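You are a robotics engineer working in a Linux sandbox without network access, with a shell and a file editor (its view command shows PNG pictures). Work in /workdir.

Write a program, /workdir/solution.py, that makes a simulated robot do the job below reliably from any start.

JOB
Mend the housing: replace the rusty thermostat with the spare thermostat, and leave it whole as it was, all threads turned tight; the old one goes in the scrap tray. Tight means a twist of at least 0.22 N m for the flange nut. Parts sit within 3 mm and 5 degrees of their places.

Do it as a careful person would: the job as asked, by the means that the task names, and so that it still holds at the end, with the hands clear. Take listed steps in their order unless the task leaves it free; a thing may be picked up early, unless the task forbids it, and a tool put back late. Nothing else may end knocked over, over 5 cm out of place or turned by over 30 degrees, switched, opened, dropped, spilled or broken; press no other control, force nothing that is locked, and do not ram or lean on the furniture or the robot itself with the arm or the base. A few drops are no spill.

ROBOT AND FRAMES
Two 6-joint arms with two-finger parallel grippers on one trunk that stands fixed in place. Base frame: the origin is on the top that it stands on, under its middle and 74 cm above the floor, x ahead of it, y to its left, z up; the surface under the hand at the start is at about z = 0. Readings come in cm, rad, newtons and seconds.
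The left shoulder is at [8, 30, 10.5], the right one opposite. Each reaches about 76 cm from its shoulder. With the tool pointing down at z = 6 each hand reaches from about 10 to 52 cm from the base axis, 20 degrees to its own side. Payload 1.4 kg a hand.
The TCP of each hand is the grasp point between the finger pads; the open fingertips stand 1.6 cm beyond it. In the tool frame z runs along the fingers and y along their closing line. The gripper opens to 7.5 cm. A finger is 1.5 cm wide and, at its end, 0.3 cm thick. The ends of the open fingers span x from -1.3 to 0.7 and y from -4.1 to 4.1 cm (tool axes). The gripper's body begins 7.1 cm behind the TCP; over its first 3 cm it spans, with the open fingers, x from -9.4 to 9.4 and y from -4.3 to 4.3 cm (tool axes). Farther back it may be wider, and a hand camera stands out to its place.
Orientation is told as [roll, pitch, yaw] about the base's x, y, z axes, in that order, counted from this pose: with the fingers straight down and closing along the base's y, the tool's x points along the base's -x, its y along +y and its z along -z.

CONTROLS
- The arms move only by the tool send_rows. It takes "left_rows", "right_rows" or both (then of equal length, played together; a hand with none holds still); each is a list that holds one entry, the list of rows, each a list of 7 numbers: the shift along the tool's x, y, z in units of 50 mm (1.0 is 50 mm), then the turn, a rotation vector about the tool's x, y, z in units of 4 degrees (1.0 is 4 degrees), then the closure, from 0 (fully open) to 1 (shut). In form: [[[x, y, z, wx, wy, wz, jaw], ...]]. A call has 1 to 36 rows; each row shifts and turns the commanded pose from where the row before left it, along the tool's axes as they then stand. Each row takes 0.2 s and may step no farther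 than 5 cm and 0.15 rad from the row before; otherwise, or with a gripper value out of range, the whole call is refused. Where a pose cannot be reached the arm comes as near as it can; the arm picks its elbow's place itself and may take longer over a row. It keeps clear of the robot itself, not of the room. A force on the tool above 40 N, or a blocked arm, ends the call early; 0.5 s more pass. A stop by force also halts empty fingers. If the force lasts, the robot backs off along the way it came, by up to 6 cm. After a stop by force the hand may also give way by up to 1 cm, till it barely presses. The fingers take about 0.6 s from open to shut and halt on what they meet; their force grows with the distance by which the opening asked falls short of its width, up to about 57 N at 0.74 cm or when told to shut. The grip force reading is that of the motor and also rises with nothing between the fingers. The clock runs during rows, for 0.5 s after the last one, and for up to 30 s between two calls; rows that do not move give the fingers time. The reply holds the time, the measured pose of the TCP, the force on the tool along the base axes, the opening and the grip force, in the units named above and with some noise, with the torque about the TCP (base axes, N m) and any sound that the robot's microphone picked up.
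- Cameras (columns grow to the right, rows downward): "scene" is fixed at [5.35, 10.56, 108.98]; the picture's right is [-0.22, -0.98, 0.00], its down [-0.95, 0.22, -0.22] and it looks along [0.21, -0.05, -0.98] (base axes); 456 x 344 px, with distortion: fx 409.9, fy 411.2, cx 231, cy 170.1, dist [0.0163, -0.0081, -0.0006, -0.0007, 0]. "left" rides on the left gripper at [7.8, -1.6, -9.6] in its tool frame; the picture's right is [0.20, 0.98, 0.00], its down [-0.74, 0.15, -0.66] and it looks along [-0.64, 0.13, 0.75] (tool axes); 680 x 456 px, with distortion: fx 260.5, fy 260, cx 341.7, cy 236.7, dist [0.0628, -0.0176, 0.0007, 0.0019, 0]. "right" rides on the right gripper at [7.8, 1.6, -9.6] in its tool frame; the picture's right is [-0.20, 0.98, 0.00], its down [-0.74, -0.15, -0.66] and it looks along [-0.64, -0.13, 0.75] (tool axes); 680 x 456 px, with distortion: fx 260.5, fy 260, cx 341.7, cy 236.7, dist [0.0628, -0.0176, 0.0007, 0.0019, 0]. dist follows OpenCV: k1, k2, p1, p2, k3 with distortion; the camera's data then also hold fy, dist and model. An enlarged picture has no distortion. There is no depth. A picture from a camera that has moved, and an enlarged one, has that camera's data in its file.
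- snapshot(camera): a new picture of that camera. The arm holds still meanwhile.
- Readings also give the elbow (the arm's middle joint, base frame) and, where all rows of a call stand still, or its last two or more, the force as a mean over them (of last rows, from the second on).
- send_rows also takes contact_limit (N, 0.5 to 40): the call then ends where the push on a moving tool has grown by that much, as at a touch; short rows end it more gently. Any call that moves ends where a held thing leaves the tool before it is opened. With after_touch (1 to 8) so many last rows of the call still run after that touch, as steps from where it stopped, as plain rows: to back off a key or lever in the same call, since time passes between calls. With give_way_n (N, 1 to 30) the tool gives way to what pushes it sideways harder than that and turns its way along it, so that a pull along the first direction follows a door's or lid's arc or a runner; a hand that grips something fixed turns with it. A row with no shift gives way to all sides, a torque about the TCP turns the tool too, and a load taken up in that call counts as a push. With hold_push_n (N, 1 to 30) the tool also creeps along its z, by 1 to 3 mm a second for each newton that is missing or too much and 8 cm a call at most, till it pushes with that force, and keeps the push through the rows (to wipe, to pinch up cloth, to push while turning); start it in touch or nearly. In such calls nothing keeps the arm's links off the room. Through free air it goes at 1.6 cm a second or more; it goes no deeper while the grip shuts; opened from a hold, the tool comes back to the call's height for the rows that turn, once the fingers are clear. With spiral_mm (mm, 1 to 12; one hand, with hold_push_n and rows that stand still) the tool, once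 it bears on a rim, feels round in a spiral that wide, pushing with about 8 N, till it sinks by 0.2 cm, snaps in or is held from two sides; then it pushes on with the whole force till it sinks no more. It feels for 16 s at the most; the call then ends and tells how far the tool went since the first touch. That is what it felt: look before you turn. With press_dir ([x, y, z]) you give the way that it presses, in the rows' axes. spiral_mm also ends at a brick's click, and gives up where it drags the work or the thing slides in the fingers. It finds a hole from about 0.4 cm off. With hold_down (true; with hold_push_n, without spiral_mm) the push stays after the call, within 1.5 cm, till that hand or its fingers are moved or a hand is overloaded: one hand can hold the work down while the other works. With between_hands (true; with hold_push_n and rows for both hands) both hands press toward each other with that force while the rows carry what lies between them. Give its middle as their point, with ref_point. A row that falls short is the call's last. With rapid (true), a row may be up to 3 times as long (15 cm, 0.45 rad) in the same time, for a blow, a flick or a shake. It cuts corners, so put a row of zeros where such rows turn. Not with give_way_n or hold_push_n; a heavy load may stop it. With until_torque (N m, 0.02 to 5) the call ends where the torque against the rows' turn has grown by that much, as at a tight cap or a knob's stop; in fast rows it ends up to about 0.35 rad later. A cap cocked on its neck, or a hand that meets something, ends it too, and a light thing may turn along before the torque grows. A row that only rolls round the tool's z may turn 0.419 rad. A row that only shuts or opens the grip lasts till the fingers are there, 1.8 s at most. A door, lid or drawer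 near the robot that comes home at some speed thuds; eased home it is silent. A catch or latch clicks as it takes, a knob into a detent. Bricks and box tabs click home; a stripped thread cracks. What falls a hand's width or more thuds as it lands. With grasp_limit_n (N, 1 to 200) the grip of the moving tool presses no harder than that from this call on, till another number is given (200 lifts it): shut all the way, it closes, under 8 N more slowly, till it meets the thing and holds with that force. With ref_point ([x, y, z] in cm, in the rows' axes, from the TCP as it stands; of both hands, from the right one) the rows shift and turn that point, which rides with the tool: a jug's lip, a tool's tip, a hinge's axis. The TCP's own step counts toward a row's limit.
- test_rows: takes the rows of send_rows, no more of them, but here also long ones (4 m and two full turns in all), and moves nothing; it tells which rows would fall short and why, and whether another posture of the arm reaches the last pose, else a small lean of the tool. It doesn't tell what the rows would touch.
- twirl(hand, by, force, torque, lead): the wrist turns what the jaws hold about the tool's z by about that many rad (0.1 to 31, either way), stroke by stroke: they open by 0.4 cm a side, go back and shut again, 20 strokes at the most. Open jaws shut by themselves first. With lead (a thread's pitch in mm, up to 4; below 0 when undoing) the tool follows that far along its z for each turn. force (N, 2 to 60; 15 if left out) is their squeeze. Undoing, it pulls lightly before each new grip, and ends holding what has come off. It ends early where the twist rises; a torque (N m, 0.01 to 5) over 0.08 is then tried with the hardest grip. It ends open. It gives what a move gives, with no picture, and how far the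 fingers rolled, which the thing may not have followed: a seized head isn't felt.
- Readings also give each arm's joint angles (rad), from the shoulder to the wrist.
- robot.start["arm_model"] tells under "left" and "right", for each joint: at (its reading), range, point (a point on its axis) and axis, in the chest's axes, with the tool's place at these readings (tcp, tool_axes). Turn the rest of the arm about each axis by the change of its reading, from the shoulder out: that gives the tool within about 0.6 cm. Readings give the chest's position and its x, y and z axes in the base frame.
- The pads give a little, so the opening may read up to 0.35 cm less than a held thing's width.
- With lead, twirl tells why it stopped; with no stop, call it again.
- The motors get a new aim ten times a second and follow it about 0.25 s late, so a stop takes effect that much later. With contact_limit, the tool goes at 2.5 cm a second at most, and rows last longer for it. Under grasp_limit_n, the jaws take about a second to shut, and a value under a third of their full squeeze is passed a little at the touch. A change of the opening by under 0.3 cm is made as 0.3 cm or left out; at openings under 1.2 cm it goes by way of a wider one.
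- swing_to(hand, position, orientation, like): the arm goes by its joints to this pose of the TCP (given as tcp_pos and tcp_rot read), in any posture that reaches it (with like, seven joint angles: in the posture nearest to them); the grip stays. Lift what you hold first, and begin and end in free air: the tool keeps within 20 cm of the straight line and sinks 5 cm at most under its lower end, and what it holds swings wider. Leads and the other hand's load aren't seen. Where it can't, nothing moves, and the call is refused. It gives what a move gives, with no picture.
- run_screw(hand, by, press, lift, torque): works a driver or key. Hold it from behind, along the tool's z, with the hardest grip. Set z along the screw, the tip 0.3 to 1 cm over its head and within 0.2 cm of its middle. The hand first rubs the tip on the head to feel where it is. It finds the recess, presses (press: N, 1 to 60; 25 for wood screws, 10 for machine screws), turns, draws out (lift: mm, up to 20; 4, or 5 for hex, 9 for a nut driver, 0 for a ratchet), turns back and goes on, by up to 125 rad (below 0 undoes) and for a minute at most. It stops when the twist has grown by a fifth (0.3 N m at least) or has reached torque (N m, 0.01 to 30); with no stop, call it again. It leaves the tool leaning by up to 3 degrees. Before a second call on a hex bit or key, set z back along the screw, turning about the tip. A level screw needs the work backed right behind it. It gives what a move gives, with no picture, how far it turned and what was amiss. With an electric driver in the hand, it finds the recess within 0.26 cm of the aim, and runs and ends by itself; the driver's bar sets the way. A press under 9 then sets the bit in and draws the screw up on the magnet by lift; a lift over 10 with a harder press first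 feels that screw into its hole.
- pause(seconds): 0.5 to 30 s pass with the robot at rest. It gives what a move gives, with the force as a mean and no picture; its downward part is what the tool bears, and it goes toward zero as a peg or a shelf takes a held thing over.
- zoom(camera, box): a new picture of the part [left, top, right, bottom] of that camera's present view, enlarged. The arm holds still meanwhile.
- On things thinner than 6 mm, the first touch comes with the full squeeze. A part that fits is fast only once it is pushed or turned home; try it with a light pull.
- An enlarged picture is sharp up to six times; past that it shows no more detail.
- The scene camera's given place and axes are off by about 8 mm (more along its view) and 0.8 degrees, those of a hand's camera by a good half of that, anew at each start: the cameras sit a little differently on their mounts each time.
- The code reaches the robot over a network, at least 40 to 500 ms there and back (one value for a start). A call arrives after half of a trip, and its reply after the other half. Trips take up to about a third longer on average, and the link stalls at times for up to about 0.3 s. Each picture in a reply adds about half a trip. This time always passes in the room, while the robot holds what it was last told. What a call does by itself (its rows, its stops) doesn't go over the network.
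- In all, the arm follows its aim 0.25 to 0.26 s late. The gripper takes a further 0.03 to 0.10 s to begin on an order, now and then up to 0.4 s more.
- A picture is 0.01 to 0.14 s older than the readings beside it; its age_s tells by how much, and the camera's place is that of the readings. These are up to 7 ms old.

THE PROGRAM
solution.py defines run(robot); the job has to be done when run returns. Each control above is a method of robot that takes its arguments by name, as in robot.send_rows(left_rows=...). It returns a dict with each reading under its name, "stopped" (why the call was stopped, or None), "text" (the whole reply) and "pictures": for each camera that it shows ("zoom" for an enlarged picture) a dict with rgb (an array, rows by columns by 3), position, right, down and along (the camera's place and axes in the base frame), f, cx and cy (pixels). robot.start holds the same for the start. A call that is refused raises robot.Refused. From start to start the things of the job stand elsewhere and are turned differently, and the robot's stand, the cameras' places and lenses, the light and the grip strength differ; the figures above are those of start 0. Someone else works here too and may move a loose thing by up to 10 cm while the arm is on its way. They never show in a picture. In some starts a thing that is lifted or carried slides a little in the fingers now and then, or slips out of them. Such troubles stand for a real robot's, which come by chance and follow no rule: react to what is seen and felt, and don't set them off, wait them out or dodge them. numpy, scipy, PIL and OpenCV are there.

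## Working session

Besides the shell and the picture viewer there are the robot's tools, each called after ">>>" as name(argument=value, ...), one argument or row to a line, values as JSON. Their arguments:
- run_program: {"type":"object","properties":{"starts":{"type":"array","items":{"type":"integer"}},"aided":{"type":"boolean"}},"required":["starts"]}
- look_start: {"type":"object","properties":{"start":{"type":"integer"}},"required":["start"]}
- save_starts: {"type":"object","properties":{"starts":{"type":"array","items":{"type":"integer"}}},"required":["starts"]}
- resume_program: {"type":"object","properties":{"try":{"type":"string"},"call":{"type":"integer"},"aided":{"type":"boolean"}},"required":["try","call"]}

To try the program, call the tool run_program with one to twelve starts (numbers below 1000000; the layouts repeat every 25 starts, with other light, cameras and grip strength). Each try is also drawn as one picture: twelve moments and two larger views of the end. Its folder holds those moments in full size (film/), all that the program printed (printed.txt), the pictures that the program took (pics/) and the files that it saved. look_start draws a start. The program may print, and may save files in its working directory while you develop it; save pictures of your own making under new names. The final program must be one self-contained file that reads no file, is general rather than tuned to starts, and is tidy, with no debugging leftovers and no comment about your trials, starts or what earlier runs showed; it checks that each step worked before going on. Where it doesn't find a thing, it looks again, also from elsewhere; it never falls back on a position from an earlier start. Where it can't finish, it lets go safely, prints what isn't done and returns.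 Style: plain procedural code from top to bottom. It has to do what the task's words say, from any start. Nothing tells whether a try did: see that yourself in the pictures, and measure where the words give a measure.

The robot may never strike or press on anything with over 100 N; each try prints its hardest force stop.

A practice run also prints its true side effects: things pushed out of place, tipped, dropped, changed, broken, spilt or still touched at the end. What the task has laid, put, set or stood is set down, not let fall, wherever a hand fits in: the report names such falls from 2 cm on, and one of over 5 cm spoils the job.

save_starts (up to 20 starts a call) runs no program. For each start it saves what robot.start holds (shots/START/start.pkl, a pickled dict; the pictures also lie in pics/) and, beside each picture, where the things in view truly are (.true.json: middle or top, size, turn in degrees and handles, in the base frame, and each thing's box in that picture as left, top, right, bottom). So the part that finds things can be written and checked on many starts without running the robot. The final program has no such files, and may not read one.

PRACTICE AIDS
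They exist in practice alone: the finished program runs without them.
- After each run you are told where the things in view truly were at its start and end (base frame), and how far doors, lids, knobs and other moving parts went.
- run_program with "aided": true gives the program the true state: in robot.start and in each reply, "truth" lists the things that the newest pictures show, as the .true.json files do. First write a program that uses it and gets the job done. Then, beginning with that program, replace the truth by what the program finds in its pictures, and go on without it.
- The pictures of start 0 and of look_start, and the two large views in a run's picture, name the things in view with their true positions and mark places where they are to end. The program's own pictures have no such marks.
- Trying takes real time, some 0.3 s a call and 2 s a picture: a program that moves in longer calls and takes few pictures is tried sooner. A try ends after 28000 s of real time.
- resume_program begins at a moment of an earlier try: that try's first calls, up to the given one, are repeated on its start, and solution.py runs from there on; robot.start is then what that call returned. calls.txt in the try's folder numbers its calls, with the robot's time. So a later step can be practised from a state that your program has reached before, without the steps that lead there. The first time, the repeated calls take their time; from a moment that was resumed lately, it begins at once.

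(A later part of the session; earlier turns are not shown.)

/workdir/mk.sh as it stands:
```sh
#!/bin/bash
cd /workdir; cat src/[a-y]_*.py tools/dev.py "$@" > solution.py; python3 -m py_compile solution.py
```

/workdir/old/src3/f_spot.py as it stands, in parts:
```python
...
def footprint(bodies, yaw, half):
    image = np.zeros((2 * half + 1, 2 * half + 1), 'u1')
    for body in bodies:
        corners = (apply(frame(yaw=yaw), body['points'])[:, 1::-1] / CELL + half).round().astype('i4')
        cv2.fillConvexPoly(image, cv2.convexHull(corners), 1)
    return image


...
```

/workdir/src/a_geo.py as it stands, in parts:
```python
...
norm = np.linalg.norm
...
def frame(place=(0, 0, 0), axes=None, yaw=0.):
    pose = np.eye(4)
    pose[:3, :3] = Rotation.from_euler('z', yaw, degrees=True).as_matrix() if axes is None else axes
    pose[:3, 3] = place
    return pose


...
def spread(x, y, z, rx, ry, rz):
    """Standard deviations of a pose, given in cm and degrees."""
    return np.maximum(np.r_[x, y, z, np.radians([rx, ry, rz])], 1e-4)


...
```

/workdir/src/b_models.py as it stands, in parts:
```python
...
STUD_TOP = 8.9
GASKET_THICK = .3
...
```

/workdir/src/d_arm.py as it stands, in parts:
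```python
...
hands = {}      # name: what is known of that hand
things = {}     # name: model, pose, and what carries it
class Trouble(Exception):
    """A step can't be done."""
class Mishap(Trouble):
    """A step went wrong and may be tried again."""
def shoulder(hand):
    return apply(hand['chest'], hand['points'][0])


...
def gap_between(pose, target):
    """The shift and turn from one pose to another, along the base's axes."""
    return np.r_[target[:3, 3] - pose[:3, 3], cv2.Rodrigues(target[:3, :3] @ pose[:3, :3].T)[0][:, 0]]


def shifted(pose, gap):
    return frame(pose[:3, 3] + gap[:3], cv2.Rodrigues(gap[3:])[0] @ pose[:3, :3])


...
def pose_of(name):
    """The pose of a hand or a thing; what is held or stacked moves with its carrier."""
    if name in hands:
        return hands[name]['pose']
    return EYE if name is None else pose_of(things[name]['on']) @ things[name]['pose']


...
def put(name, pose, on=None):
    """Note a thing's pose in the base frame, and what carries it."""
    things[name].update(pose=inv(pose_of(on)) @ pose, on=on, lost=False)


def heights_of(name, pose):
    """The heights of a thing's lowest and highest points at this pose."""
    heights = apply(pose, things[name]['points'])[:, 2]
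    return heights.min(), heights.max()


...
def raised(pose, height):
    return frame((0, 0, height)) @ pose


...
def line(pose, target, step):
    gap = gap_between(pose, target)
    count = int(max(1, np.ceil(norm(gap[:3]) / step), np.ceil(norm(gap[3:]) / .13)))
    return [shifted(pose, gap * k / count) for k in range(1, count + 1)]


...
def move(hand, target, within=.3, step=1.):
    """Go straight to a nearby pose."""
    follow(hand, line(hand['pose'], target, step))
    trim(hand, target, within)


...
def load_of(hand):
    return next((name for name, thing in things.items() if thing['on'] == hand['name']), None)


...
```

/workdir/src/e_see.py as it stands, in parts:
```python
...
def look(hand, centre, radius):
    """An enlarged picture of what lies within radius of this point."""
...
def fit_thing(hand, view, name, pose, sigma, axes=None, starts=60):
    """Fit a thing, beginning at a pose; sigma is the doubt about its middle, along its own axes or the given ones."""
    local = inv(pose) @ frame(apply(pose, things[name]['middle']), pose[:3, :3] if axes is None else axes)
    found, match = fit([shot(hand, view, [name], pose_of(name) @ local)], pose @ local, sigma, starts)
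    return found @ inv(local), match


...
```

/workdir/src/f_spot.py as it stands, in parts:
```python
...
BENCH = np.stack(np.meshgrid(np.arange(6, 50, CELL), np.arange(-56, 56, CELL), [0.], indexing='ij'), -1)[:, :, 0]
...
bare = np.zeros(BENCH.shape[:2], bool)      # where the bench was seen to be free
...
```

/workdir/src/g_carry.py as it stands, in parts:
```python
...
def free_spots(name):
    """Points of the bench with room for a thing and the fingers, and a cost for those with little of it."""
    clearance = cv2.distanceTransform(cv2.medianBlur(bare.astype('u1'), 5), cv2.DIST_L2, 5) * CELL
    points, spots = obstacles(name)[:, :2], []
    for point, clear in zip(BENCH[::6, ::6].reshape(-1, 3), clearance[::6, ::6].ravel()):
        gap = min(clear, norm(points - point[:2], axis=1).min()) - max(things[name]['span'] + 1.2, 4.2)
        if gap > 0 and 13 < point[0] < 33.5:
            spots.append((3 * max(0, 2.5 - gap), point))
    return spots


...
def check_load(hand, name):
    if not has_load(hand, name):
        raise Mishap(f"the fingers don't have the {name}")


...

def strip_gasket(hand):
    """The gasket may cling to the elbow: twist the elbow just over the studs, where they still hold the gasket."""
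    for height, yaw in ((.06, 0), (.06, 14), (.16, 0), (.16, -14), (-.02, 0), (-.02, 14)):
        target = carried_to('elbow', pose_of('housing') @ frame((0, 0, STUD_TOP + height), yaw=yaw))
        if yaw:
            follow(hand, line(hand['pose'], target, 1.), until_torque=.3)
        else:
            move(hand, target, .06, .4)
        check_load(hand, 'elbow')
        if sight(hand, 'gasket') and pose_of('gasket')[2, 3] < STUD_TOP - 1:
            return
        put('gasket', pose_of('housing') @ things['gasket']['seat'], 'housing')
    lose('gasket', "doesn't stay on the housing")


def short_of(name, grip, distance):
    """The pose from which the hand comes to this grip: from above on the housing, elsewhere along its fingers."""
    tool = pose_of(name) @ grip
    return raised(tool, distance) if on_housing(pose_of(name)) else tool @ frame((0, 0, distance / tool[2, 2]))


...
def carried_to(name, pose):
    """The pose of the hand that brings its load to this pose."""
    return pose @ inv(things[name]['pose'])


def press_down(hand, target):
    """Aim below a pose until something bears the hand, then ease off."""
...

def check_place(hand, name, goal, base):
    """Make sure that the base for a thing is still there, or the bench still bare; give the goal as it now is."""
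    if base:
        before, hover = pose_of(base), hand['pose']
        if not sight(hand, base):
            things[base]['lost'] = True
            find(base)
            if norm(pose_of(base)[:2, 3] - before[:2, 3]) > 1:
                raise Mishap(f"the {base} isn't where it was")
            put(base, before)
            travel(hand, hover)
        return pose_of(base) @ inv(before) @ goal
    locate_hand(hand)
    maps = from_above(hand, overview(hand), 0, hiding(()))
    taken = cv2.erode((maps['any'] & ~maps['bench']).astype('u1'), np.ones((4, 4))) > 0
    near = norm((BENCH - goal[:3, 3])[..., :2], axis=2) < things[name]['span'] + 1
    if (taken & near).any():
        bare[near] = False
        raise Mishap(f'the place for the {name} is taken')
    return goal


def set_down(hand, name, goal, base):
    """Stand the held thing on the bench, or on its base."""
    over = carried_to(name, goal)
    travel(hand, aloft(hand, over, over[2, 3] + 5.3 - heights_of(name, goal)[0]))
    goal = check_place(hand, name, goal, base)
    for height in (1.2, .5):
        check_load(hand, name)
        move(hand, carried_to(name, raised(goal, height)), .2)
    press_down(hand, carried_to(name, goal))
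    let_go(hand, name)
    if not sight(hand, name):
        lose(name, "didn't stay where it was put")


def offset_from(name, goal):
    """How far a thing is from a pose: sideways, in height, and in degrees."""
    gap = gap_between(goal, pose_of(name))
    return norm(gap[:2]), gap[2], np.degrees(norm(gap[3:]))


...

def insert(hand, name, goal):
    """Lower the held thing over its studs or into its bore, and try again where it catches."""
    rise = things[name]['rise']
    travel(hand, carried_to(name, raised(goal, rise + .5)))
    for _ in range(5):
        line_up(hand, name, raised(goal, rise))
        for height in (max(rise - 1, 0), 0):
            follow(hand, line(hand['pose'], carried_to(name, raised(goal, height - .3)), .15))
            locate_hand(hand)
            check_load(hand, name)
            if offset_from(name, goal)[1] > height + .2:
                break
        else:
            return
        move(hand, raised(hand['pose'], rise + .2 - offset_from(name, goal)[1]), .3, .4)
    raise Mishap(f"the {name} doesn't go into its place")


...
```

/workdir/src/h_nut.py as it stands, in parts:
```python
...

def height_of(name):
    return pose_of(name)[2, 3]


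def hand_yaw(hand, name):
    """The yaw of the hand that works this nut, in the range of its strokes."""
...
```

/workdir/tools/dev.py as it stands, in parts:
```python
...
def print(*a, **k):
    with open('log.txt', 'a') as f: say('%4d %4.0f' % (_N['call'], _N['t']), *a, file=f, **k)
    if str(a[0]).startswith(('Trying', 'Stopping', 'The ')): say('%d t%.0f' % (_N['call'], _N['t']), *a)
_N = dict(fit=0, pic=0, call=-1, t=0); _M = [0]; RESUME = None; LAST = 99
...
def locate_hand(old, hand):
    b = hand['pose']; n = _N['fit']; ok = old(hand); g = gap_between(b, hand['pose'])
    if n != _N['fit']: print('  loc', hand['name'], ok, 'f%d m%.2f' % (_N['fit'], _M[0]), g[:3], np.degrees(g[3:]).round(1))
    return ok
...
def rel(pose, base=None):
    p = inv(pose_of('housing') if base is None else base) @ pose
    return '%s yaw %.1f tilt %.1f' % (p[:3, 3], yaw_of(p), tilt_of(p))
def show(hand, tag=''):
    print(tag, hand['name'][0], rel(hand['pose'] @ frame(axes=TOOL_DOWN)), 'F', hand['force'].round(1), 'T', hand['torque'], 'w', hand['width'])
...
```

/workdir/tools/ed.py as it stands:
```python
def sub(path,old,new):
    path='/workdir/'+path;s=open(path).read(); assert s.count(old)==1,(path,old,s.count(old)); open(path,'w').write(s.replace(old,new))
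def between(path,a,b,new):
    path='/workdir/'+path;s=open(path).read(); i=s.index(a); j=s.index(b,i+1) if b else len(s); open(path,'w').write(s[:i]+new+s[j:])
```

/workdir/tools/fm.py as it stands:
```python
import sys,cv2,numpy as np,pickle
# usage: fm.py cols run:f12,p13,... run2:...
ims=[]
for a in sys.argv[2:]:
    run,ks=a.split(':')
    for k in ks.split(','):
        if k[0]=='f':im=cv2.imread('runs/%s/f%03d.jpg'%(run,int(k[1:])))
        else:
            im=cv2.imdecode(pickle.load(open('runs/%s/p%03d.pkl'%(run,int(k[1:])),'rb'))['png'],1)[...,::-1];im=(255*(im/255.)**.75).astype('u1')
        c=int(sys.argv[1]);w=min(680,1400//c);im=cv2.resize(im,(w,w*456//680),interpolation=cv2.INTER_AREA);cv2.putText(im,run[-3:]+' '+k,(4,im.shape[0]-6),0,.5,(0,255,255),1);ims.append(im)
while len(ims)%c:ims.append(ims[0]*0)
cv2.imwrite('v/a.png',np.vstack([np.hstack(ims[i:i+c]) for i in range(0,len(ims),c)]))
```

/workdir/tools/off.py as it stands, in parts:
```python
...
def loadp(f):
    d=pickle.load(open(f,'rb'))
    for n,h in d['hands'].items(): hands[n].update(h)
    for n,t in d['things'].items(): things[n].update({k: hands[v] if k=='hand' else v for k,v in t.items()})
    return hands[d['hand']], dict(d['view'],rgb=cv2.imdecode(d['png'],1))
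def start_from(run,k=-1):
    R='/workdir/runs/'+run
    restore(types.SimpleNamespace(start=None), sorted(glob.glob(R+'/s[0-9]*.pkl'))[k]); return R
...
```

View /workdir/v/a.png

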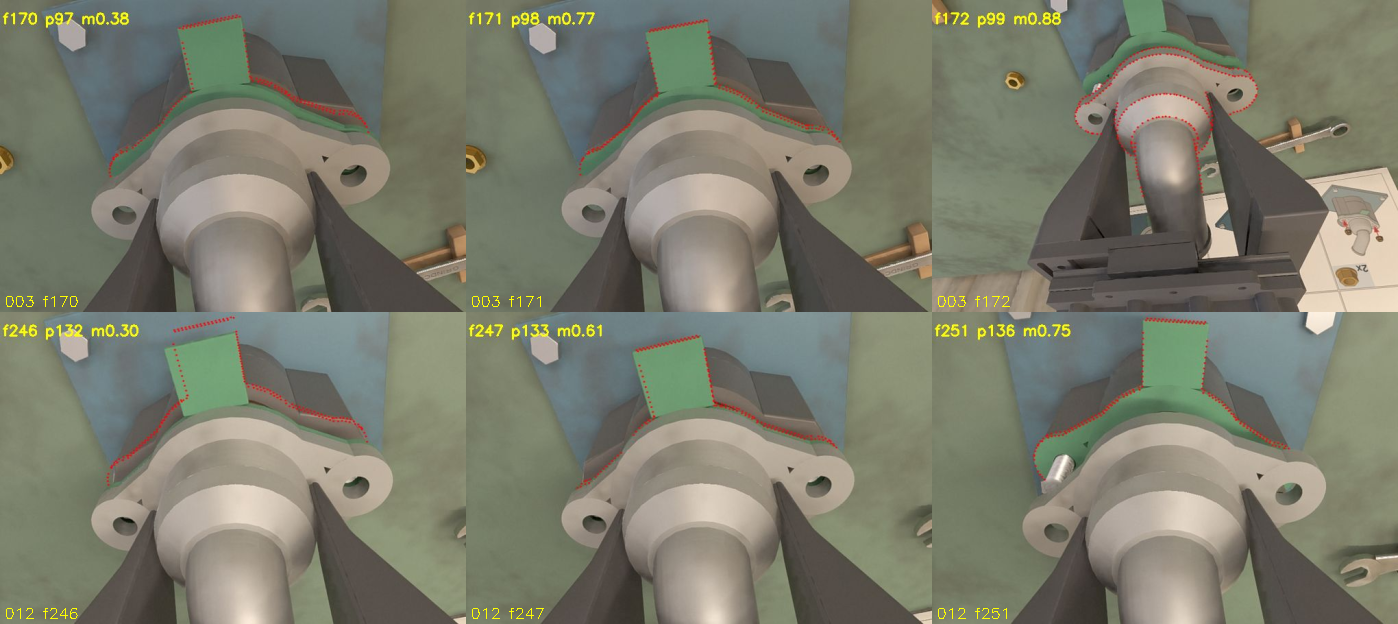

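```bash
cd /workdir; cp -r src old/src4; cat > /tmp/w/e.py <<'E'
exec(open('/workdir/tools/ed.py').read())
between('src/g_carry.py','def strip_gasket','def short_of','''def gasket_clings(hand):
    """Tell whether the gasket has come up with the held elbow."""
    locate_hand(hand)
    check_load(hand, 'elbow')
    stuck, seat = pose_of('elbow') @ frame((0, 0, -GASKET_THICK)), pose_of('housing') @ things['gasket']['seat']
    view = look(hand, (stuck + seat)[:3, 3] / 2, 8)
    fits = [fit_thing(hand, view, 'gasket', guess, spread(.1, .1, .3, 4, 4, 2))
            for guess in (stuck, seat, shifted(seat, gap_between(seat, stuck) / 2))]
    pose, match = max(fits, key=lambda result: result[1])
    put('gasket', pose if match > .5 else seat, 'housing')
    return match > .5 and norm((pose - stuck)[:3, 3]) < .35


def strip_gasket(hand):
    """Lift the elbow off its studs. If the gasket clings to it, keep up a twist, so that the studs shear it off."""
    low = pose_of('housing') @ frame((0, 0, STUD_TOP - .4))
    move(hand, carried_to('elbow', low), .2, .4)
    for yaw in (12, -16, 20, -24):
        if not gasket_clings(hand):
            return
        if height_of('elbow') > STUD_TOP - .1:
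            insert(hand, 'elbow', low, .95)
        twisted = carried_to('elbow', low @ frame(yaw=yaw))
        follow(hand, line(hand['pose'], twisted, 1.) + line(twisted, raised(twisted, 1.), .05))
    if gasket_clings(hand):
        raise Trouble("the gasket doesn't come off the elbow")


''')
sub('src/g_carry.py','''def insert(hand, name, goal):
    """Lower the held thing over its studs or into its bore, and try again where it catches."""
    rise = things[name]['rise']
''','''def insert(hand, name, goal, rise=None):
    """Lower the held thing over its studs or into its bore, and try again where it catches."""
    rise = rise or things[name]['rise']
''')
sub('src/g_carry.py','''    near = norm((BENCH - goal[:3, 3])[..., :2], axis=2) < things[name]['span'] + 1
    if (taken & near).any():
        bare[near] = False
        raise Mishap(f'the place for the {name} is taken')
    return goal
''','''    if (taken & footprint(name, goal)).any():
        bare[footprint(name, goal)] = False
        raise Mishap(f'the place for the {name} is taken')
    return goal
''')
sub('src/g_carry.py','''def check_place(''','''def footprint(name, pose):
    return norm((BENCH - pose[:3, 3])[..., :2], axis=2) < things[name]['span'] + 1


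def check_place(''')
sub('src/g_carry.py','''    press_down(hand, carried_to(name, goal))
''','''    press_down(hand, carried_to(name, goal))
    if offset_from(name, goal)[1] > 1:
        bare[footprint(name, goal)] = False
        raise Mishap(f"the {name} doesn't get down to its place")
''')
sub('src/g_carry.py',"if gap > 0 and 13 < point[0] < 33.5:","if gap > 0 and 13 < point[0] < 33.5 and all(norm((point - shoulder(hand))[:2]) > 19 for hand in hands.values()):")
sub('src/h_nut.py','''def height_of(name):
    return pose_of(name)[2, 3]


''','')
sub('src/d_arm.py','''def heights_of(''','''def height_of(name):
    return pose_of(name)[2, 3]


def heights_of(''')
E
python3 /tmp/w/e.py; cat > x1.py <<'E'

RESUME='/workdir/runs/026_start1015/s0466.pkl'; LAST=3
@wrapped
def gasket_clings(old, hand):
    show(hand, 'before look'); n = _N['fit']; r = old(hand); print('clings', r, rel(pose_of('gasket'))); return r
@wrapped
def follow(old, hand, path, *a, **k):
    if len(path) > 18 and load_of(hand) == 'elbow' and norm(path[-1][:2, 3] - hand['pose'][:2, 3]) < 1:
        for i in range(0, len(path), 2):
            old(hand, path[i:i + 2]); show(hand, 'strip %d' % i)
        return True
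    return old(hand, path, *a, **k)
@wrapped
def set_down(old, *a):
    raise SystemExit
_r = run
def run(robot):
    try: _r(robot)
    except SystemExit: pass
E
./mk.sh x1.py; cd /tmp/w; cat > t.py <<'E'
exec(open('/workdir/tools/off.py').read())
ims=[]
for run,ps in (('026_start1003',(97,98)),('026_start1012',(132,136)),('026_start1015',(100,101,105,109))):
  R=start_from(run)
  for k in ps:
    hand,view=loadp(R+'/p%03d.pkl'%k)
    stuck, seat = pose_of('elbow') @ frame((0, 0, -GASKET_THICK)), pose_of('housing') @ things['gasket']['seat']
    fits = [fit_thing(hand, view, 'gasket', guess, spread(.1, .1, .3, 4, 4, 2)) for guess in (stuck, seat, shifted(seat, gap_between(seat, stuck) / 2))]
    print(run,k,rel(stuck),[(rel(p),round(m,2)) for p,m in fits])
E
python3 t.py
```

```text
026_start1003 97 [-0.01 -0.16  8.6 ] yaw 0.0 tilt 0.3 [('[-0.01 -0.03  7.67] yaw -1.3 tilt 9.5', 0.72), ('[ 0.05 -0.02  7.33] yaw -0.8 tilt 7.7', 0.58), ('[ 0.01 -0.02  7.59] yaw -1.1 tilt 10.3', 0.74)]
026_start1003 98 [-0.01 -0.16  8.6 ] yaw 0.0 tilt 0.4 [('[-0.01 -0.05  7.73] yaw -1.5 tilt 8.8', 0.7), ('[ 0.06 -0.03  7.29] yaw -0.9 tilt 7.8', 0.61), ('[ 0.01 -0.02  7.58] yaw -1.0 tilt 10.4', 0.75)]
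026_start1012 132 [-0.02  0.08  8.63] yaw 0.3 tilt 0.2 [('[0.01 0.08 8.63] yaw 0.2 tilt 0.5', 0.85), ('[0.21 0.01 7.01] yaw 0.3 tilt 10.5', 0.39), ('[0.02 0.08 8.59] yaw 0.2 tilt 0.4', 0.83)]
026_start1012 136 [0.1  0.09 8.89] yaw 13.9 tilt 0.7 [('[0.15 0.09 9.11] yaw 13.7 tilt 0.9', 0.3), ('[-0.    0.06  6.63] yaw -0.8 tilt 0.6', 0.75), ('[-0.02  0.07  6.69] yaw -0.6 tilt 0.4', 0.74)]
026_start1015 100 [-0.02  0.01  8.72] yaw 0.1 tilt 0.0 [('[-0.02  0.01  8.74] yaw 0.0 tilt 0.0', 0.77), ('[ 0.14 -0.03  6.26] yaw 0.1 tilt 1.0', 0.29), ('[-0.01  0.01  8.73] yaw -0.0 tilt 0.2', 0.76)]
026_start1015 101 [-0.02  0.01  8.72] yaw 0.1 tilt 0.6 [('[-0.02  0.01  8.75] yaw -0.0 tilt 0.7', 0.78), ('[ 0.15 -0.02  6.18] yaw 0.1 tilt 1.8', 0.33), ('[0.03 0.01 8.32] yaw 0.1 tilt 0.6', 0.46)]
026_start1015 105 [-0.05 -0.03  8.62] yaw -1.3 tilt 0.0 [('[-0.05 -0.03  8.63] yaw -1.5 tilt 0.0', 0.8), ('[0.13 0.03 6.46] yaw -1.1 tilt 2.9', 0.33), ('[ 0.01 -0.08  8.26] yaw -1.9 tilt 5.5', 0.53)]
026_start1015 109 [0.02 0.15 8.96] yaw -0.0 tilt 0.0 [('[0.01 0.16 8.98] yaw -0.1 tilt 0.0', 0.79), ('[0.01 0.17 6.96] yaw -0.3 tilt 4.4', 0.29), ('[0.03 0.15 8.96] yaw -0.1 tilt 0.2', 0.77)]
```

>>> resume_program(
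  try="026_start1015",
  call=466,
)

```text
start 1015: the program ran to its end; ended at 871 s after 39 calls; force stops 0; side effects: th outlet is still touched; picture: runs/027_start1015/film.png
truly, at the start (base frame, cm): spare thermostat middle [20.9, -5.8, 2.5], turned -22.0 degrees; green gasket middle [34.0, -1.0, 6.8], turned -90.0 degrees; outlet elbow middle [35.1, -1.0, 10.9], turned -90.0 degrees; flange nut middle [34.0, 3.3, 8.2], turned -90.0 degrees; flange nut middle [34.0, -5.3, 8.2], turned -90.0 degrees; scrap top [30.6, 37.4, 0.4], turned -110.0 degrees; bench spanner middle [44.5, 25.3, 1.4], turned -97.0 degrees; spanner rest middle [44.5, 25.3, 0.6], turned -97.0 degrees; scrap tray middle [30.6, 37.4, 1.1], turned -110.0 degrees; thermostat holder middle [29.0, 17.0, 1.7], turned -90.0 degrees; gasket rest middle [26.0, -21.0, 0.6], turned -90.0 degrees; leaflet middle [66.2, 5.7, 13.3], turned -94.0 degrees
truly, at the end (base frame, cm): spare thermostat middle [20.9, -5.8, 2.5], turned -22.0 degrees; green gasket middle [34.0, -1.0, 6.8], turned -89.0 degrees; outlet elbow middle [35.1, -1.2, 13.3], turned -98.0 degrees; flange nut middle [18.2, 16.9, 0.4], turned -144.0 degrees; flange nut middle [33.4, -15.4, 0.4], turned -2.0 degrees; rusty thermostat middle [34.0, -1.0, 6.0], turned -90.0 degrees; scrap top [30.6, 37.4, 0.4], turned -110.0 degrees; scrap tray middle [30.6, 37.4, 1.1], turned -110.0 degrees; thermostat holder middle [29.0, 17.0, 1.7], turned -90.0 degrees; gasket rest middle [26.0, -21.0, 0.6], turned -90.0 degrees; bench spanner middle [44.5, 25.3, 1.4], turned -97.0 degrees; spanner rest middle [44.5, 25.3, 0.6], turned -97.0 degrees; leaflet middle [66.2, 5.7, 13.3], turned -94.0 degrees
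```

```bash
cd /workdir; grep -v "loc " runs/027_start1015/log.txt | cut -c1-170
```

```text
 466  820 CHECK STEP bring ('elbow',)
 466  820 plan elbow right tool [-0.28  0.    9.75] yaw -0.0 tilt 10.0 goal [19.5  5.5  0. ] -3 True 0.3s
 466  820 CHECK pick
 470  833 travel r [-0.32 -0.11 12.28] yaw -0.2 tilt 10.0 F [-4.4 -4.1 -3. ] T [ 0.02 -0.13 -0.08] w 6.41
 472  833   meas elbow True f168 m0.81 [-0.04 -0.02  0.05] [-0.   0.1  0. ] -> [-0.03 -0.03  6.95] yaw 0.0 tilt 0.1
 474  837 move r [-0.32 -0.05 11.3 ] yaw -0.1 tilt 9.8 F [1.5 1.  1. ] T [-0.02  0.   -0.04] w 6.41
 476  837   meas elbow True f171 m0.82 [-0.01 -0.   -0.01] [ 0.1 -0.  -0. ] -> [-0.04 -0.03  6.94] yaw 0.0 tilt 0.1
 478  841 move r [-0.29 -0.02  9.87] yaw 0.2 tilt 9.9 F [-1.6 -1.1 -0.6] T [ 0.02 -0.02 -0.01] w 6.41
 480  841   meas elbow True f174 m0.82 [ 0.02  0.   -0.  ] [ 0.  -0.1  0. ] -> [-0.02 -0.02  6.94] yaw 0.0 tilt 0.1
 482  845 move r [-0.27  0.    9.88] yaw 0.1 tilt 9.9 F [1.  0.6 0.5] T [-0.02  0.01  0.01] w 6.41
 485  849 move r [-0.34 -0.04 11.37] yaw 0.2 tilt 9.9 F [-2.1 -2.1 -4.8] T [ 0.05 -0.02  0.02] w 5.35
 485  849 before look r [-0.34 -0.04 11.37] yaw 0.2 tilt 9.9 F [-2.1 -2.1 -4.8] T [ 0.05 -0.02  0.02] w 5.35
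 487  849   meas elbow True f177 m0.82 [ 0.01 -0.01  0.04] [ 0.2 -0.3 -0. ] -> [-0.05 -0.03  8.41] yaw -0.3 tilt 0.7
 488  849 clings True [-0.05 -0.03  8.12] yaw -0.4 tilt 0.8
 489  853 strip 0 r [-0.18  0.01 11.4 ] yaw 9.3 tilt 9.9 F [-2.3 -1.4 -2.4] T [-0.11  0.01 -0.44] w 5.3
 490  854 strip 2 r [-0.19 -0.02 11.41] yaw 10.2 tilt 10.0 F [-1.7 -1.7 -2.7] T [ 0.1  -0.02 -0.33] w 5.28
 491  856 strip 4 r [-0.2  -0.01 11.42] yaw 10.2 tilt 10.0 F [-1.5 -1.6 -3.7] T [ 0.07 -0.03 -0.35] w 5.28
 492  857 strip 6 r [-0.2  -0.01 11.44] yaw 10.2 tilt 10.0 F [-1.8 -2.7 -3.5] T [ 0.1  -0.02 -0.3 ] w 5.28
 493  858 strip 8 r [-0.19 -0.01 11.66] yaw 10.5 tilt 10.0 F [-1.3 -1.5 -3.9] T [ 0.05 -0.01 -0.29] w 5.28
 494  859 strip 10 r [-0.15 -0.07 11.82] yaw 11.5 tilt 10.1 F [-1.1 -1.9 -2.8] T [ 0.06 -0.01 -0.07] w 5.28
 495  860 strip 12 r [-0.2  -0.08 11.99] yaw 11.7 tilt 10.0 F [-1.4 -0.7 -2.1] T [ 0.03 -0.01 -0.11] w 5.28
 496  862 strip 14 r [-0.25 -0.09 12.17] yaw 11.8 tilt 10.0 F [-1.5 -1.5 -3.3] T [ 0.02 -0.03 -0.05] w 5.28
 497  863 strip 16 r [-0.24 -0.09 12.34] yaw 12.2 tilt 10.1 F [5.  3.3 0.4] T [-0.05  0.02  0.  ] w 5.28
 498  864 strip 18 r [-0.32 -0.13 12.19] yaw 12.4 tilt 9.7 F [-1.  -1.5 -2.1] T [ 0.   -0.01 -0.03] w 5.28
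 499  865 strip 20 r [-0.23 -0.03 12.53] yaw 12.5 tilt 9.9 F [ 2.7  0.7 -0.1] T [-0.02  0.04 -0.04] w 5.28
 499  865 before look r [-0.23 -0.03 12.53] yaw 12.5 tilt 9.9 F [ 2.7  0.7 -0.1] T [-0.02  0.04 -0.04] w 5.28
 501  865   meas elbow True f183 m0.82 [-0.13 -0.02 -0.03] [-0.5  1.7 -8.3] -> [-0.13 -0.02  9.6 ] yaw 3.8 tilt 2.1
 502  865 clings False [-0.04 -0.01  6.63] yaw 0.9 tilt 0.0
 502  865 strip_gasket r [-0.33 -0.03 12.55] yaw 12.5 tilt 9.9 F [ 2.7  0.7 -0.1] T [-0.02  0.04 -0.04] w 5.28
 504  870 move r [-0.37 -0.06 12.33] yaw 0.4 tilt 10.0 F [-1.  -0.8 -4.2] T [0.02 0.03 0.02] w 5.28
 505  870   meas elbow True f187 m0.86 [ 0.03  0.03 -0.01] [-0.   0.  -0.3] -> [-0.14 -0.03  9.37] yaw -8.4 tilt 1.7
 505  870 pick r [-0.34 -0.02 12.32] yaw 0.3 tilt 10.0 F [-1.  -0.8 -4.2] T [0.02 0.03 0.02] w 5.28
 505  870 plan elbow right tool [-0.34 -0.02 12.32] yaw 0.3 tilt 10.0 goal [19.5  5.5  0. ] -11 True 0.0s
```

```bash
cd /workdir; cat > /tmp/w/e.py <<'E'
exec(open('/workdir/tools/ed.py').read())
between('src/g_carry.py','def gasket_clings','def short_of','''def gasket_clings(hand):
    """Tell whether the gasket has come up with the held elbow."""
    locate_hand(hand)
    check_load(hand, 'elbow')
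    stuck, seated = pose_of('elbow') @ frame((0, 0, -GASKET_THICK)), pose_of('housing') @ things['gasket']['seat']
    view = look(hand, (stuck + seated)[:3, 3] / 2, 8)
    fits = [fit_thing(hand, view, 'gasket', guess, spread(.1, .1, .3, 4, 4, 2))
            for guess in (stuck, seated, shifted(seated, gap_between(seated, stuck) / 2))]
    pose, match = max(fits, key=lambda result: result[1])
    clings = match > .5 and norm((pose - stuck)[:3, 3]) < .35
    put('gasket', pose if match > .5 else seated, 'elbow' if clings else 'housing')
    return clings


def strip_gasket(hand):
    """Lift the elbow off its studs. If the gasket clings to it, keep up a twist, so that the studs shear it off."""
    low = pose_of('housing') @ frame((0, 0, STUD_TOP - .4))
    move(hand, carried_to('elbow', low), .2, .4)
    for aside, yaw in ((0, 9), (0, -9), (.5, 9), (-.5, -9)):
        if not gasket_clings(hand):
            return
        if height_of('elbow') > STUD_TOP - .1:
            insert(hand, 'elbow', low, .95)
        twisted = carried_to('elbow', low @ frame((0, aside, 0), yaw=yaw))
        follow(hand, line(hand['pose'], twisted, .2) + line(twisted, raised(twisted, 1.), .05))
    if gasket_clings(hand):
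        raise Trouble("the gasket doesn't come off the elbow")


''')
E
python3 /tmp/w/e.py; cat > x1.py <<'E'

RESUME='/workdir/runs/026_start1015/s0466.pkl'; LAST=3
@wrapped
def gasket_clings(old, hand):
    show(hand, 'before look'); n = _N['fit']; r = old(hand); print('clings', r, rel(pose_of('gasket'))); return r
@wrapped
def set_down(old, *a):
    raise SystemExit
_r = run
def run(robot):
    try: _r(robot)
    except SystemExit: pass
E
./mk.sh x1.py; sed -i 's/for aside, yaw in ((0, 9), (0, -9)/for aside, yaw in ((0, 0), (.5, 0), (0, -9)/' solution.py
```

```text
(no output)
```

>>> resume_program(
  try="026_start1015",
  call=466,
)

```text
start 1015: the program ran to its end; ended at 853 s after 23 calls; force stops 0; side effects: th outlet is still touched; picture: runs/028_start1015/film.png
truly, at the start (base frame, cm): spare thermostat middle [20.9, -5.8, 2.5], turned -22.0 degrees; green gasket middle [34.0, -1.0, 6.8], turned -90.0 degrees; outlet elbow middle [35.1, -1.0, 10.9], turned -90.0 degrees; flange nut middle [34.0, 3.3, 8.2], turned -90.0 degrees; flange nut middle [34.0, -5.3, 8.2], turned -90.0 degrees; scrap top [30.6, 37.4, 0.4], turned -110.0 degrees; bench spanner middle [44.5, 25.3, 1.4], turned -97.0 degrees; spanner rest middle [44.5, 25.3, 0.6], turned -97.0 degrees; scrap tray middle [30.6, 37.4, 1.1], turned -110.0 degrees; thermostat holder middle [29.0, 17.0, 1.7], turned -90.0 degrees; gasket rest middle [26.0, -21.0, 0.6], turned -90.0 degrees; leaflet middle [66.2, 5.7, 13.3], turned -94.0 degrees
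truly, at the end (base frame, cm): spare thermostat middle [20.9, -5.8, 2.5], turned -22.0 degrees; green gasket middle [34.0, -1.0, 6.8], turned -90.0 degrees; outlet elbow middle [35.1, -1.2, 13.3], turned -90.0 degrees; flange nut middle [18.2, 16.9, 0.4], turned -144.0 degrees; flange nut middle [33.4, -15.4, 0.4], turned -2.0 degrees; rusty thermostat middle [34.0, -1.0, 6.0], turned -90.0 degrees; scrap top [30.6, 37.4, 0.4], turned -110.0 degrees; scrap tray middle [30.6, 37.4, 1.1], turned -110.0 degrees; thermostat holder middle [29.0, 17.0, 1.7], turned -90.0 degrees; gasket rest middle [26.0, -21.0, 0.6], turned -90.0 degrees; bench spanner middle [44.5, 25.3, 1.4], turned -97.0 degrees; spanner rest middle [44.5, 25.3, 0.6], turned -97.0 degrees; leaflet middle [66.2, 5.7, 13.3], turned -94.0 degrees
```

```bash
cd /workdir; grep -v "loc " runs/028_start1015/log.txt | cut -c1-170 | tail -n +11
```

```text
 484  848 move r [-0.35 -0.08 11.28] yaw 0.1 tilt 9.8 F [-1.5 -1.6 -1.1] T [0.   0.01 0.01] w 5.35
 484  848 before look r [-0.35 -0.08 11.28] yaw 0.1 tilt 9.8 F [-1.5 -1.6 -1.1] T [0.   0.01 0.01] w 5.35
 486  848   meas elbow True f177 m0.85 [-0.03 -0.04  0.03] [0.  0.  0.2] -> [-0.02 -0.09  8.49] yaw 0.1 tilt 0.8
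 487  848 clings False [-0.02 -0.02  6.65] yaw -0.0 tilt 0.4
 487  848 strip_gasket r [-0.31 -0.08 11.28] yaw -0.1 tilt 9.8 F [-1.5 -1.6 -1.1] T [0.   0.01 0.01] w 5.35
 488  852 move r [-0.39 -0.14 12.09] yaw 0.0 tilt 9.4 F [ 0.1  0.3 -1.9] T [-0.01 -0.01  0.01] w 5.35
 489  852   meas elbow True f181 m0.85 [ 0.01 -0.   -0.01] [ 0.  0. -0.] -> [-0.11 -0.17  9.28] yaw 0.1 tilt 0.6
 489  852 pick r [-0.38 -0.15 12.08] yaw -0.1 tilt 9.5 F [ 0.1  0.3 -1.9] T [-0.01 -0.01  0.01] w 5.35
 489  852 plan elbow right tool [-0.38 -0.15 12.08] yaw -0.1 tilt 9.5 goal [19.5  5.5  0. ] -3 True 0.0s
```

```bash
cd /workdir; sed -i "s/print('clings', r, rel(pose_of('gasket'))); return r/print('clings', r, rel(pose_of('gasket'))); _N['k'] = _N.get('k', 0) + 1; return r or _N['k'] < 4/" x1.py; ./mk.sh x1.py; sed -i 's/for aside, yaw in ((0, 9), (0, -9)/for aside, yaw in ((0, 0), (.5, 9), (0, -9)/' solution.py
```

```text
(no output)
```

>>> resume_program(
  try="026_start1015",
  call=466,
)

```text
start 1015: the program ran to its end; ended at 909 s after 66 calls; force stops 0; side effects: th outlet is still touched; picture: runs/029_start1015/film.png
truly, at the start (base frame, cm): spare thermostat middle [20.9, -5.8, 2.5], turned -22.0 degrees; green gasket middle [34.0, -1.0, 6.8], turned -90.0 degrees; outlet elbow middle [35.1, -1.0, 10.9], turned -90.0 degrees; flange nut middle [34.0, 3.3, 8.2], turned -90.0 degrees; flange nut middle [34.0, -5.3, 8.2], turned -90.0 degrees; scrap top [30.6, 37.4, 0.4], turned -110.0 degrees; bench spanner middle [44.5, 25.3, 1.4], turned -97.0 degrees; spanner rest middle [44.5, 25.3, 0.6], turned -97.0 degrees; scrap tray middle [30.6, 37.4, 1.1], turned -110.0 degrees; thermostat holder middle [29.0, 17.0, 1.7], turned -90.0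 degrees; gasket rest middle [26.0, -21.0, 0.6], turned -90.0 degrees; leaflet middle [66.2, 5.7, 13.3], turned -94.0 degrees
truly, at the end (base frame, cm): spare thermostat middle [20.9, -5.8, 2.5], turned -22.0 degrees; green gasket middle [34.0, -1.0, 6.8], turned -90.0 degrees; outlet elbow middle [35.1, -1.2, 13.5], turned -90.0 degrees; flange nut middle [18.2, 16.9, 0.4], turned -144.0 degrees; flange nut middle [33.4, -15.4, 0.4], turned -2.0 degrees; rusty thermostat middle [34.0, -1.0, 6.0], turned -90.0 degrees; scrap top [30.6, 37.4, 0.4], turned -110.0 degrees; scrap tray middle [30.6, 37.4, 1.1], turned -110.0 degrees; thermostat holder middle [29.0, 17.0, 1.7], turned -90.0 degrees; gasket rest middle [26.0, -21.0, 0.6], turned -90.0 degrees; bench spanner middle [44.5, 25.3, 1.4], turned -97.0 degrees; spanner rest middle [44.5, 25.3, 0.6], turned -97.0 degrees; leaflet middle [66.2, 5.7, 13.3], turned -94.0 degrees
```

```bash
cd /workdir; grep -v "loc " runs/029_start1015/log.txt | cut -c1-170 | tail -n +11
```

```text
 482  846 move r [-0.38 -0.06 11.27] yaw 0.3 tilt 9.5 F [4.5 4.7 1.5] T [-0.11  0.04  0.04] w 5.35
 482  846 before look r [-0.38 -0.06 11.27] yaw 0.3 tilt 9.5 F [4.5 4.7 1.5] T [-0.11  0.04  0.04] w 5.35
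 484  846   meas elbow True f177 m0.79 [ 0.   -0.06  0.01] [-0.   0.   0.3] -> [-0.08 -0.07  8.38] yaw 0.1 tilt 1.2
 485  846 clings False [-0.03 -0.03  6.64] yaw -0.1 tilt 0.4
 486  853 before look r [-0.42 -0.07 12.46] yaw -0.0 tilt 9.7 F [-2.5 -3.6 -3.9] T [0.04 0.   0.05] w 5.35
 488  853   meas elbow True f183 m0.73 [-0.  0. -0.] [ 0.   0.1 -0. ] -> [-0.06 -0.09  9.66] yaw -0.2 tilt 1.3
 489  853 clings False [-0.02 -0.02  6.62] yaw -0.0 tilt 0.2
 489  853 CHECK insert
 491  858 travel r [-0.45 -0.07 12.77] yaw 0.1 tilt 9.5 F [ 0.6  0.8 -1.9] T [-0.02  0.01  0.03] w 5.35
 493  858   meas elbow True f189 m0.67 [ 0. -0.  0.] [-0.  -0.1  0. ] -> [-0.08 -0.1   9.97] yaw -0.1 tilt 1.3
 500  867 move r [-0.39 -0.01 12.15] yaw 0.0 tilt 10.0 F [-1.1 -0.7 -1.9] T [0.01 0.02 0.03] w 5.35
 502  867   meas elbow True f192 m0.67 [-0.  0. -0.] [ 0.  0. -0.] -> [-0.06  0.01  9.37] yaw -0.1 tilt 1.4
 502  867 line_up r [-0.42  0.03 12.15] yaw -0.1 tilt 9.9 F [-1.1 -0.7 -1.9] T [0.01 0.02 0.03] w 5.35
 505  871   meas elbow True f195 m0.67 [ 0.   -0.   -0.01] [-0.  0. -0.] -> [-0.1   0.01  8.16] yaw -0.0 tilt 1.6
 508  874   meas elbow True f198 m0.65 [-0.01 -0.01  0.  ] [-0. -0. -0.] -> [-0.1  -0.01  8.18] yaw 0.1 tilt 1.4
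 508  874 insert r [-0.46  0.01 10.97] yaw 0.1 tilt 9.8 F [ 0.5  1.2 -2.3] T [ 0.03  0.09 -0.05] w 5.35
 509  881 before look r [-0.13  0.25 11.89] yaw 7.8 tilt 9.8 F [ 0.3  0.1 -1.8] T [-0.04 -0.01 -0.07] w 5.33
 511  881   meas elbow True f201 m0.63 [-0.15 -0.   -0.03] [ 0.2  1.  -3.9] -> [0.09 0.24 9.06] yaw 3.7 tilt 1.8
 512  881 clings False [-0.02 -0.01  6.63] yaw 0.1 tilt 0.4
 512  881 CHECK insert
 514  886 travel r [-0.34 -0.03 12.66] yaw 4.0 tilt 10.8 F [-4.  -2.1 -3.8] T [ 0.05 -0.01 -0.11] w 5.33
 516  886   meas elbow True f207 m0.64 [-0.    0.03  0.03] [ 0.1  0.  -0.1] -> [-0.18  0.02  9.87] yaw -0.2 tilt 1.3
 518  890 move r [-0.28  0.01 12.24] yaw 4.1 tilt 10.8 F [ 0.6  0.6 -1.5] T [ 0.01  0.03 -0.03] w 5.33
 520  890   meas elbow True f210 m0.67 [ 0.01 -0.   -0.01] [0. 0. 0.] -> [ 0.   -0.05  9.4 ] yaw -0.1 tilt 1.2
 520  890 line_up r [-0.27 -0.05 12.22] yaw 3.9 tilt 10.8 F [ 0.6  0.6 -1.5] T [ 0.01  0.03 -0.03] w 5.33
 523  894   meas elbow True f213 m0.66 [-0.    0.    0.01] [-0. -0. -0.] -> [-0.02 -0.09  8.18] yaw -0.2 tilt 1.2
 526  897   meas elbow True f216 m0.71 [-0.01  0.   -0.01] [-0.  0.  0.] -> [-0.02 -0.07  8.17] yaw 0.1 tilt 1.1
 526  897 insert r [-0.29 -0.08 10.99] yaw 4.1 tilt 10.9 F [ 1.1  1.5 -0.3] T [-0.08  0.08 -0.07] w 5.33
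 527  904 before look r [-0.25 -0.06 11.35] yaw -0.9 tilt 10.5 F [-4.6 -6.4 -8.4] T [0.05 0.03 0.46] w 5.35
 529  904   meas elbow True f219 m0.69 [ 0.03 -0.   -0.02] [ 0.1 -0.4  3.8] -> [-0.    0.01  8.63] yaw -1.4 tilt 1.3
 530  904 clings False [-0.01 -0.03  6.65] yaw -0.2 tilt 0.3
 530  904 strip_gasket r [-0.29  0.07 11.48] yaw -1.0 tilt 10.7 F [-4.6 -6.4 -8.4] T [0.05 0.03 0.46] w 5.35
 531  908 move r [-0.41 -0.04 12.29] yaw 0.5 tilt 10.0 F [-1.1 -1.  -3.8] T [-0.02 -0.01 -0.03] w 5.33
 532  908   meas elbow True f223 m0.75 [ 0.01 -0.01  0.03] [-0.   0.  -0.1] -> [-0.14 -0.05  9.47] yaw 0.3 tilt 1.1
 532  908 pick r [-0.39 -0.05 12.31] yaw 0.4 tilt 10.0 F [-1.1 -1.  -3.8] T [-0.02 -0.01 -0.03] w 5.33
 532  908 plan elbow right tool [-0.39 -0.05 12.31] yaw 0.4 tilt 10.0 goal [19.5  5.5  0. ] -3 True 0.0s
```

```bash
cd /workdir; sed -i 's/line(twisted, raised(twisted, 1.), .05))/line(twisted, raised(twisted, 1.5), .07))/' src/g_carry.py; ./mk.sh; for r in 1003 1012 1015 1019; do tail -n 12 runs/026_start$r/log.txt | grep -E "spot|CHECK|standing" | cut -c1-200; ls runs/026_start$r/p*.pkl | tail -1; done
```

```text
 475  874 CHECK set_down
 486  888 spot elbow f175-200 (array([ 22.47, -20.15,   3.92]), 60, 'tilt', 123)
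 486  888 CHECK stand_up elbow [-10.42  -3.66   3.92] yaw 65.0 tilt 123.1
runs/026_start1003/p102.pkl
 685  957 CHECK set_down
 696  967 spot gasket f322-349 (array([ 32.38, -18.01,   4.36]), 166, 'tilt', 120)
 696  967 CHECK stand_up gasket [-1.81 -6.49  4.36] yaw 166.5 tilt 119.6
runs/026_start1012/p174.pkl
 671 1104 CHECK set_down
 682 1121 spot gasket f317-339 (array([25.02, -2.61,  2.15]), -12, 'tilt', 159)
 682 1121 CHECK stand_up gasket [-9.15 -0.59  2.15] yaw -8.9 tilt 159.1
runs/026_start1015/p168.pkl
 646  964 CHECK set_down
 657  976 spot gasket f264-287 (array([ 30.12, -20.43,   1.17]), -177, 'tilt', 169)
 657  976 CHECK stand_up gasket [ -4.2  -15.43   1.17] yaw 179.5 tilt 169.3
runs/026_start1019/p148.pkl
```

```bash
cd /workdir; python3 tools/fm.py 4 026_start1003:p101,p102 026_start1012:p173,p174 026_start1015:p167,p168 026_start1019:p147,p148
```

```text
(no output)
```

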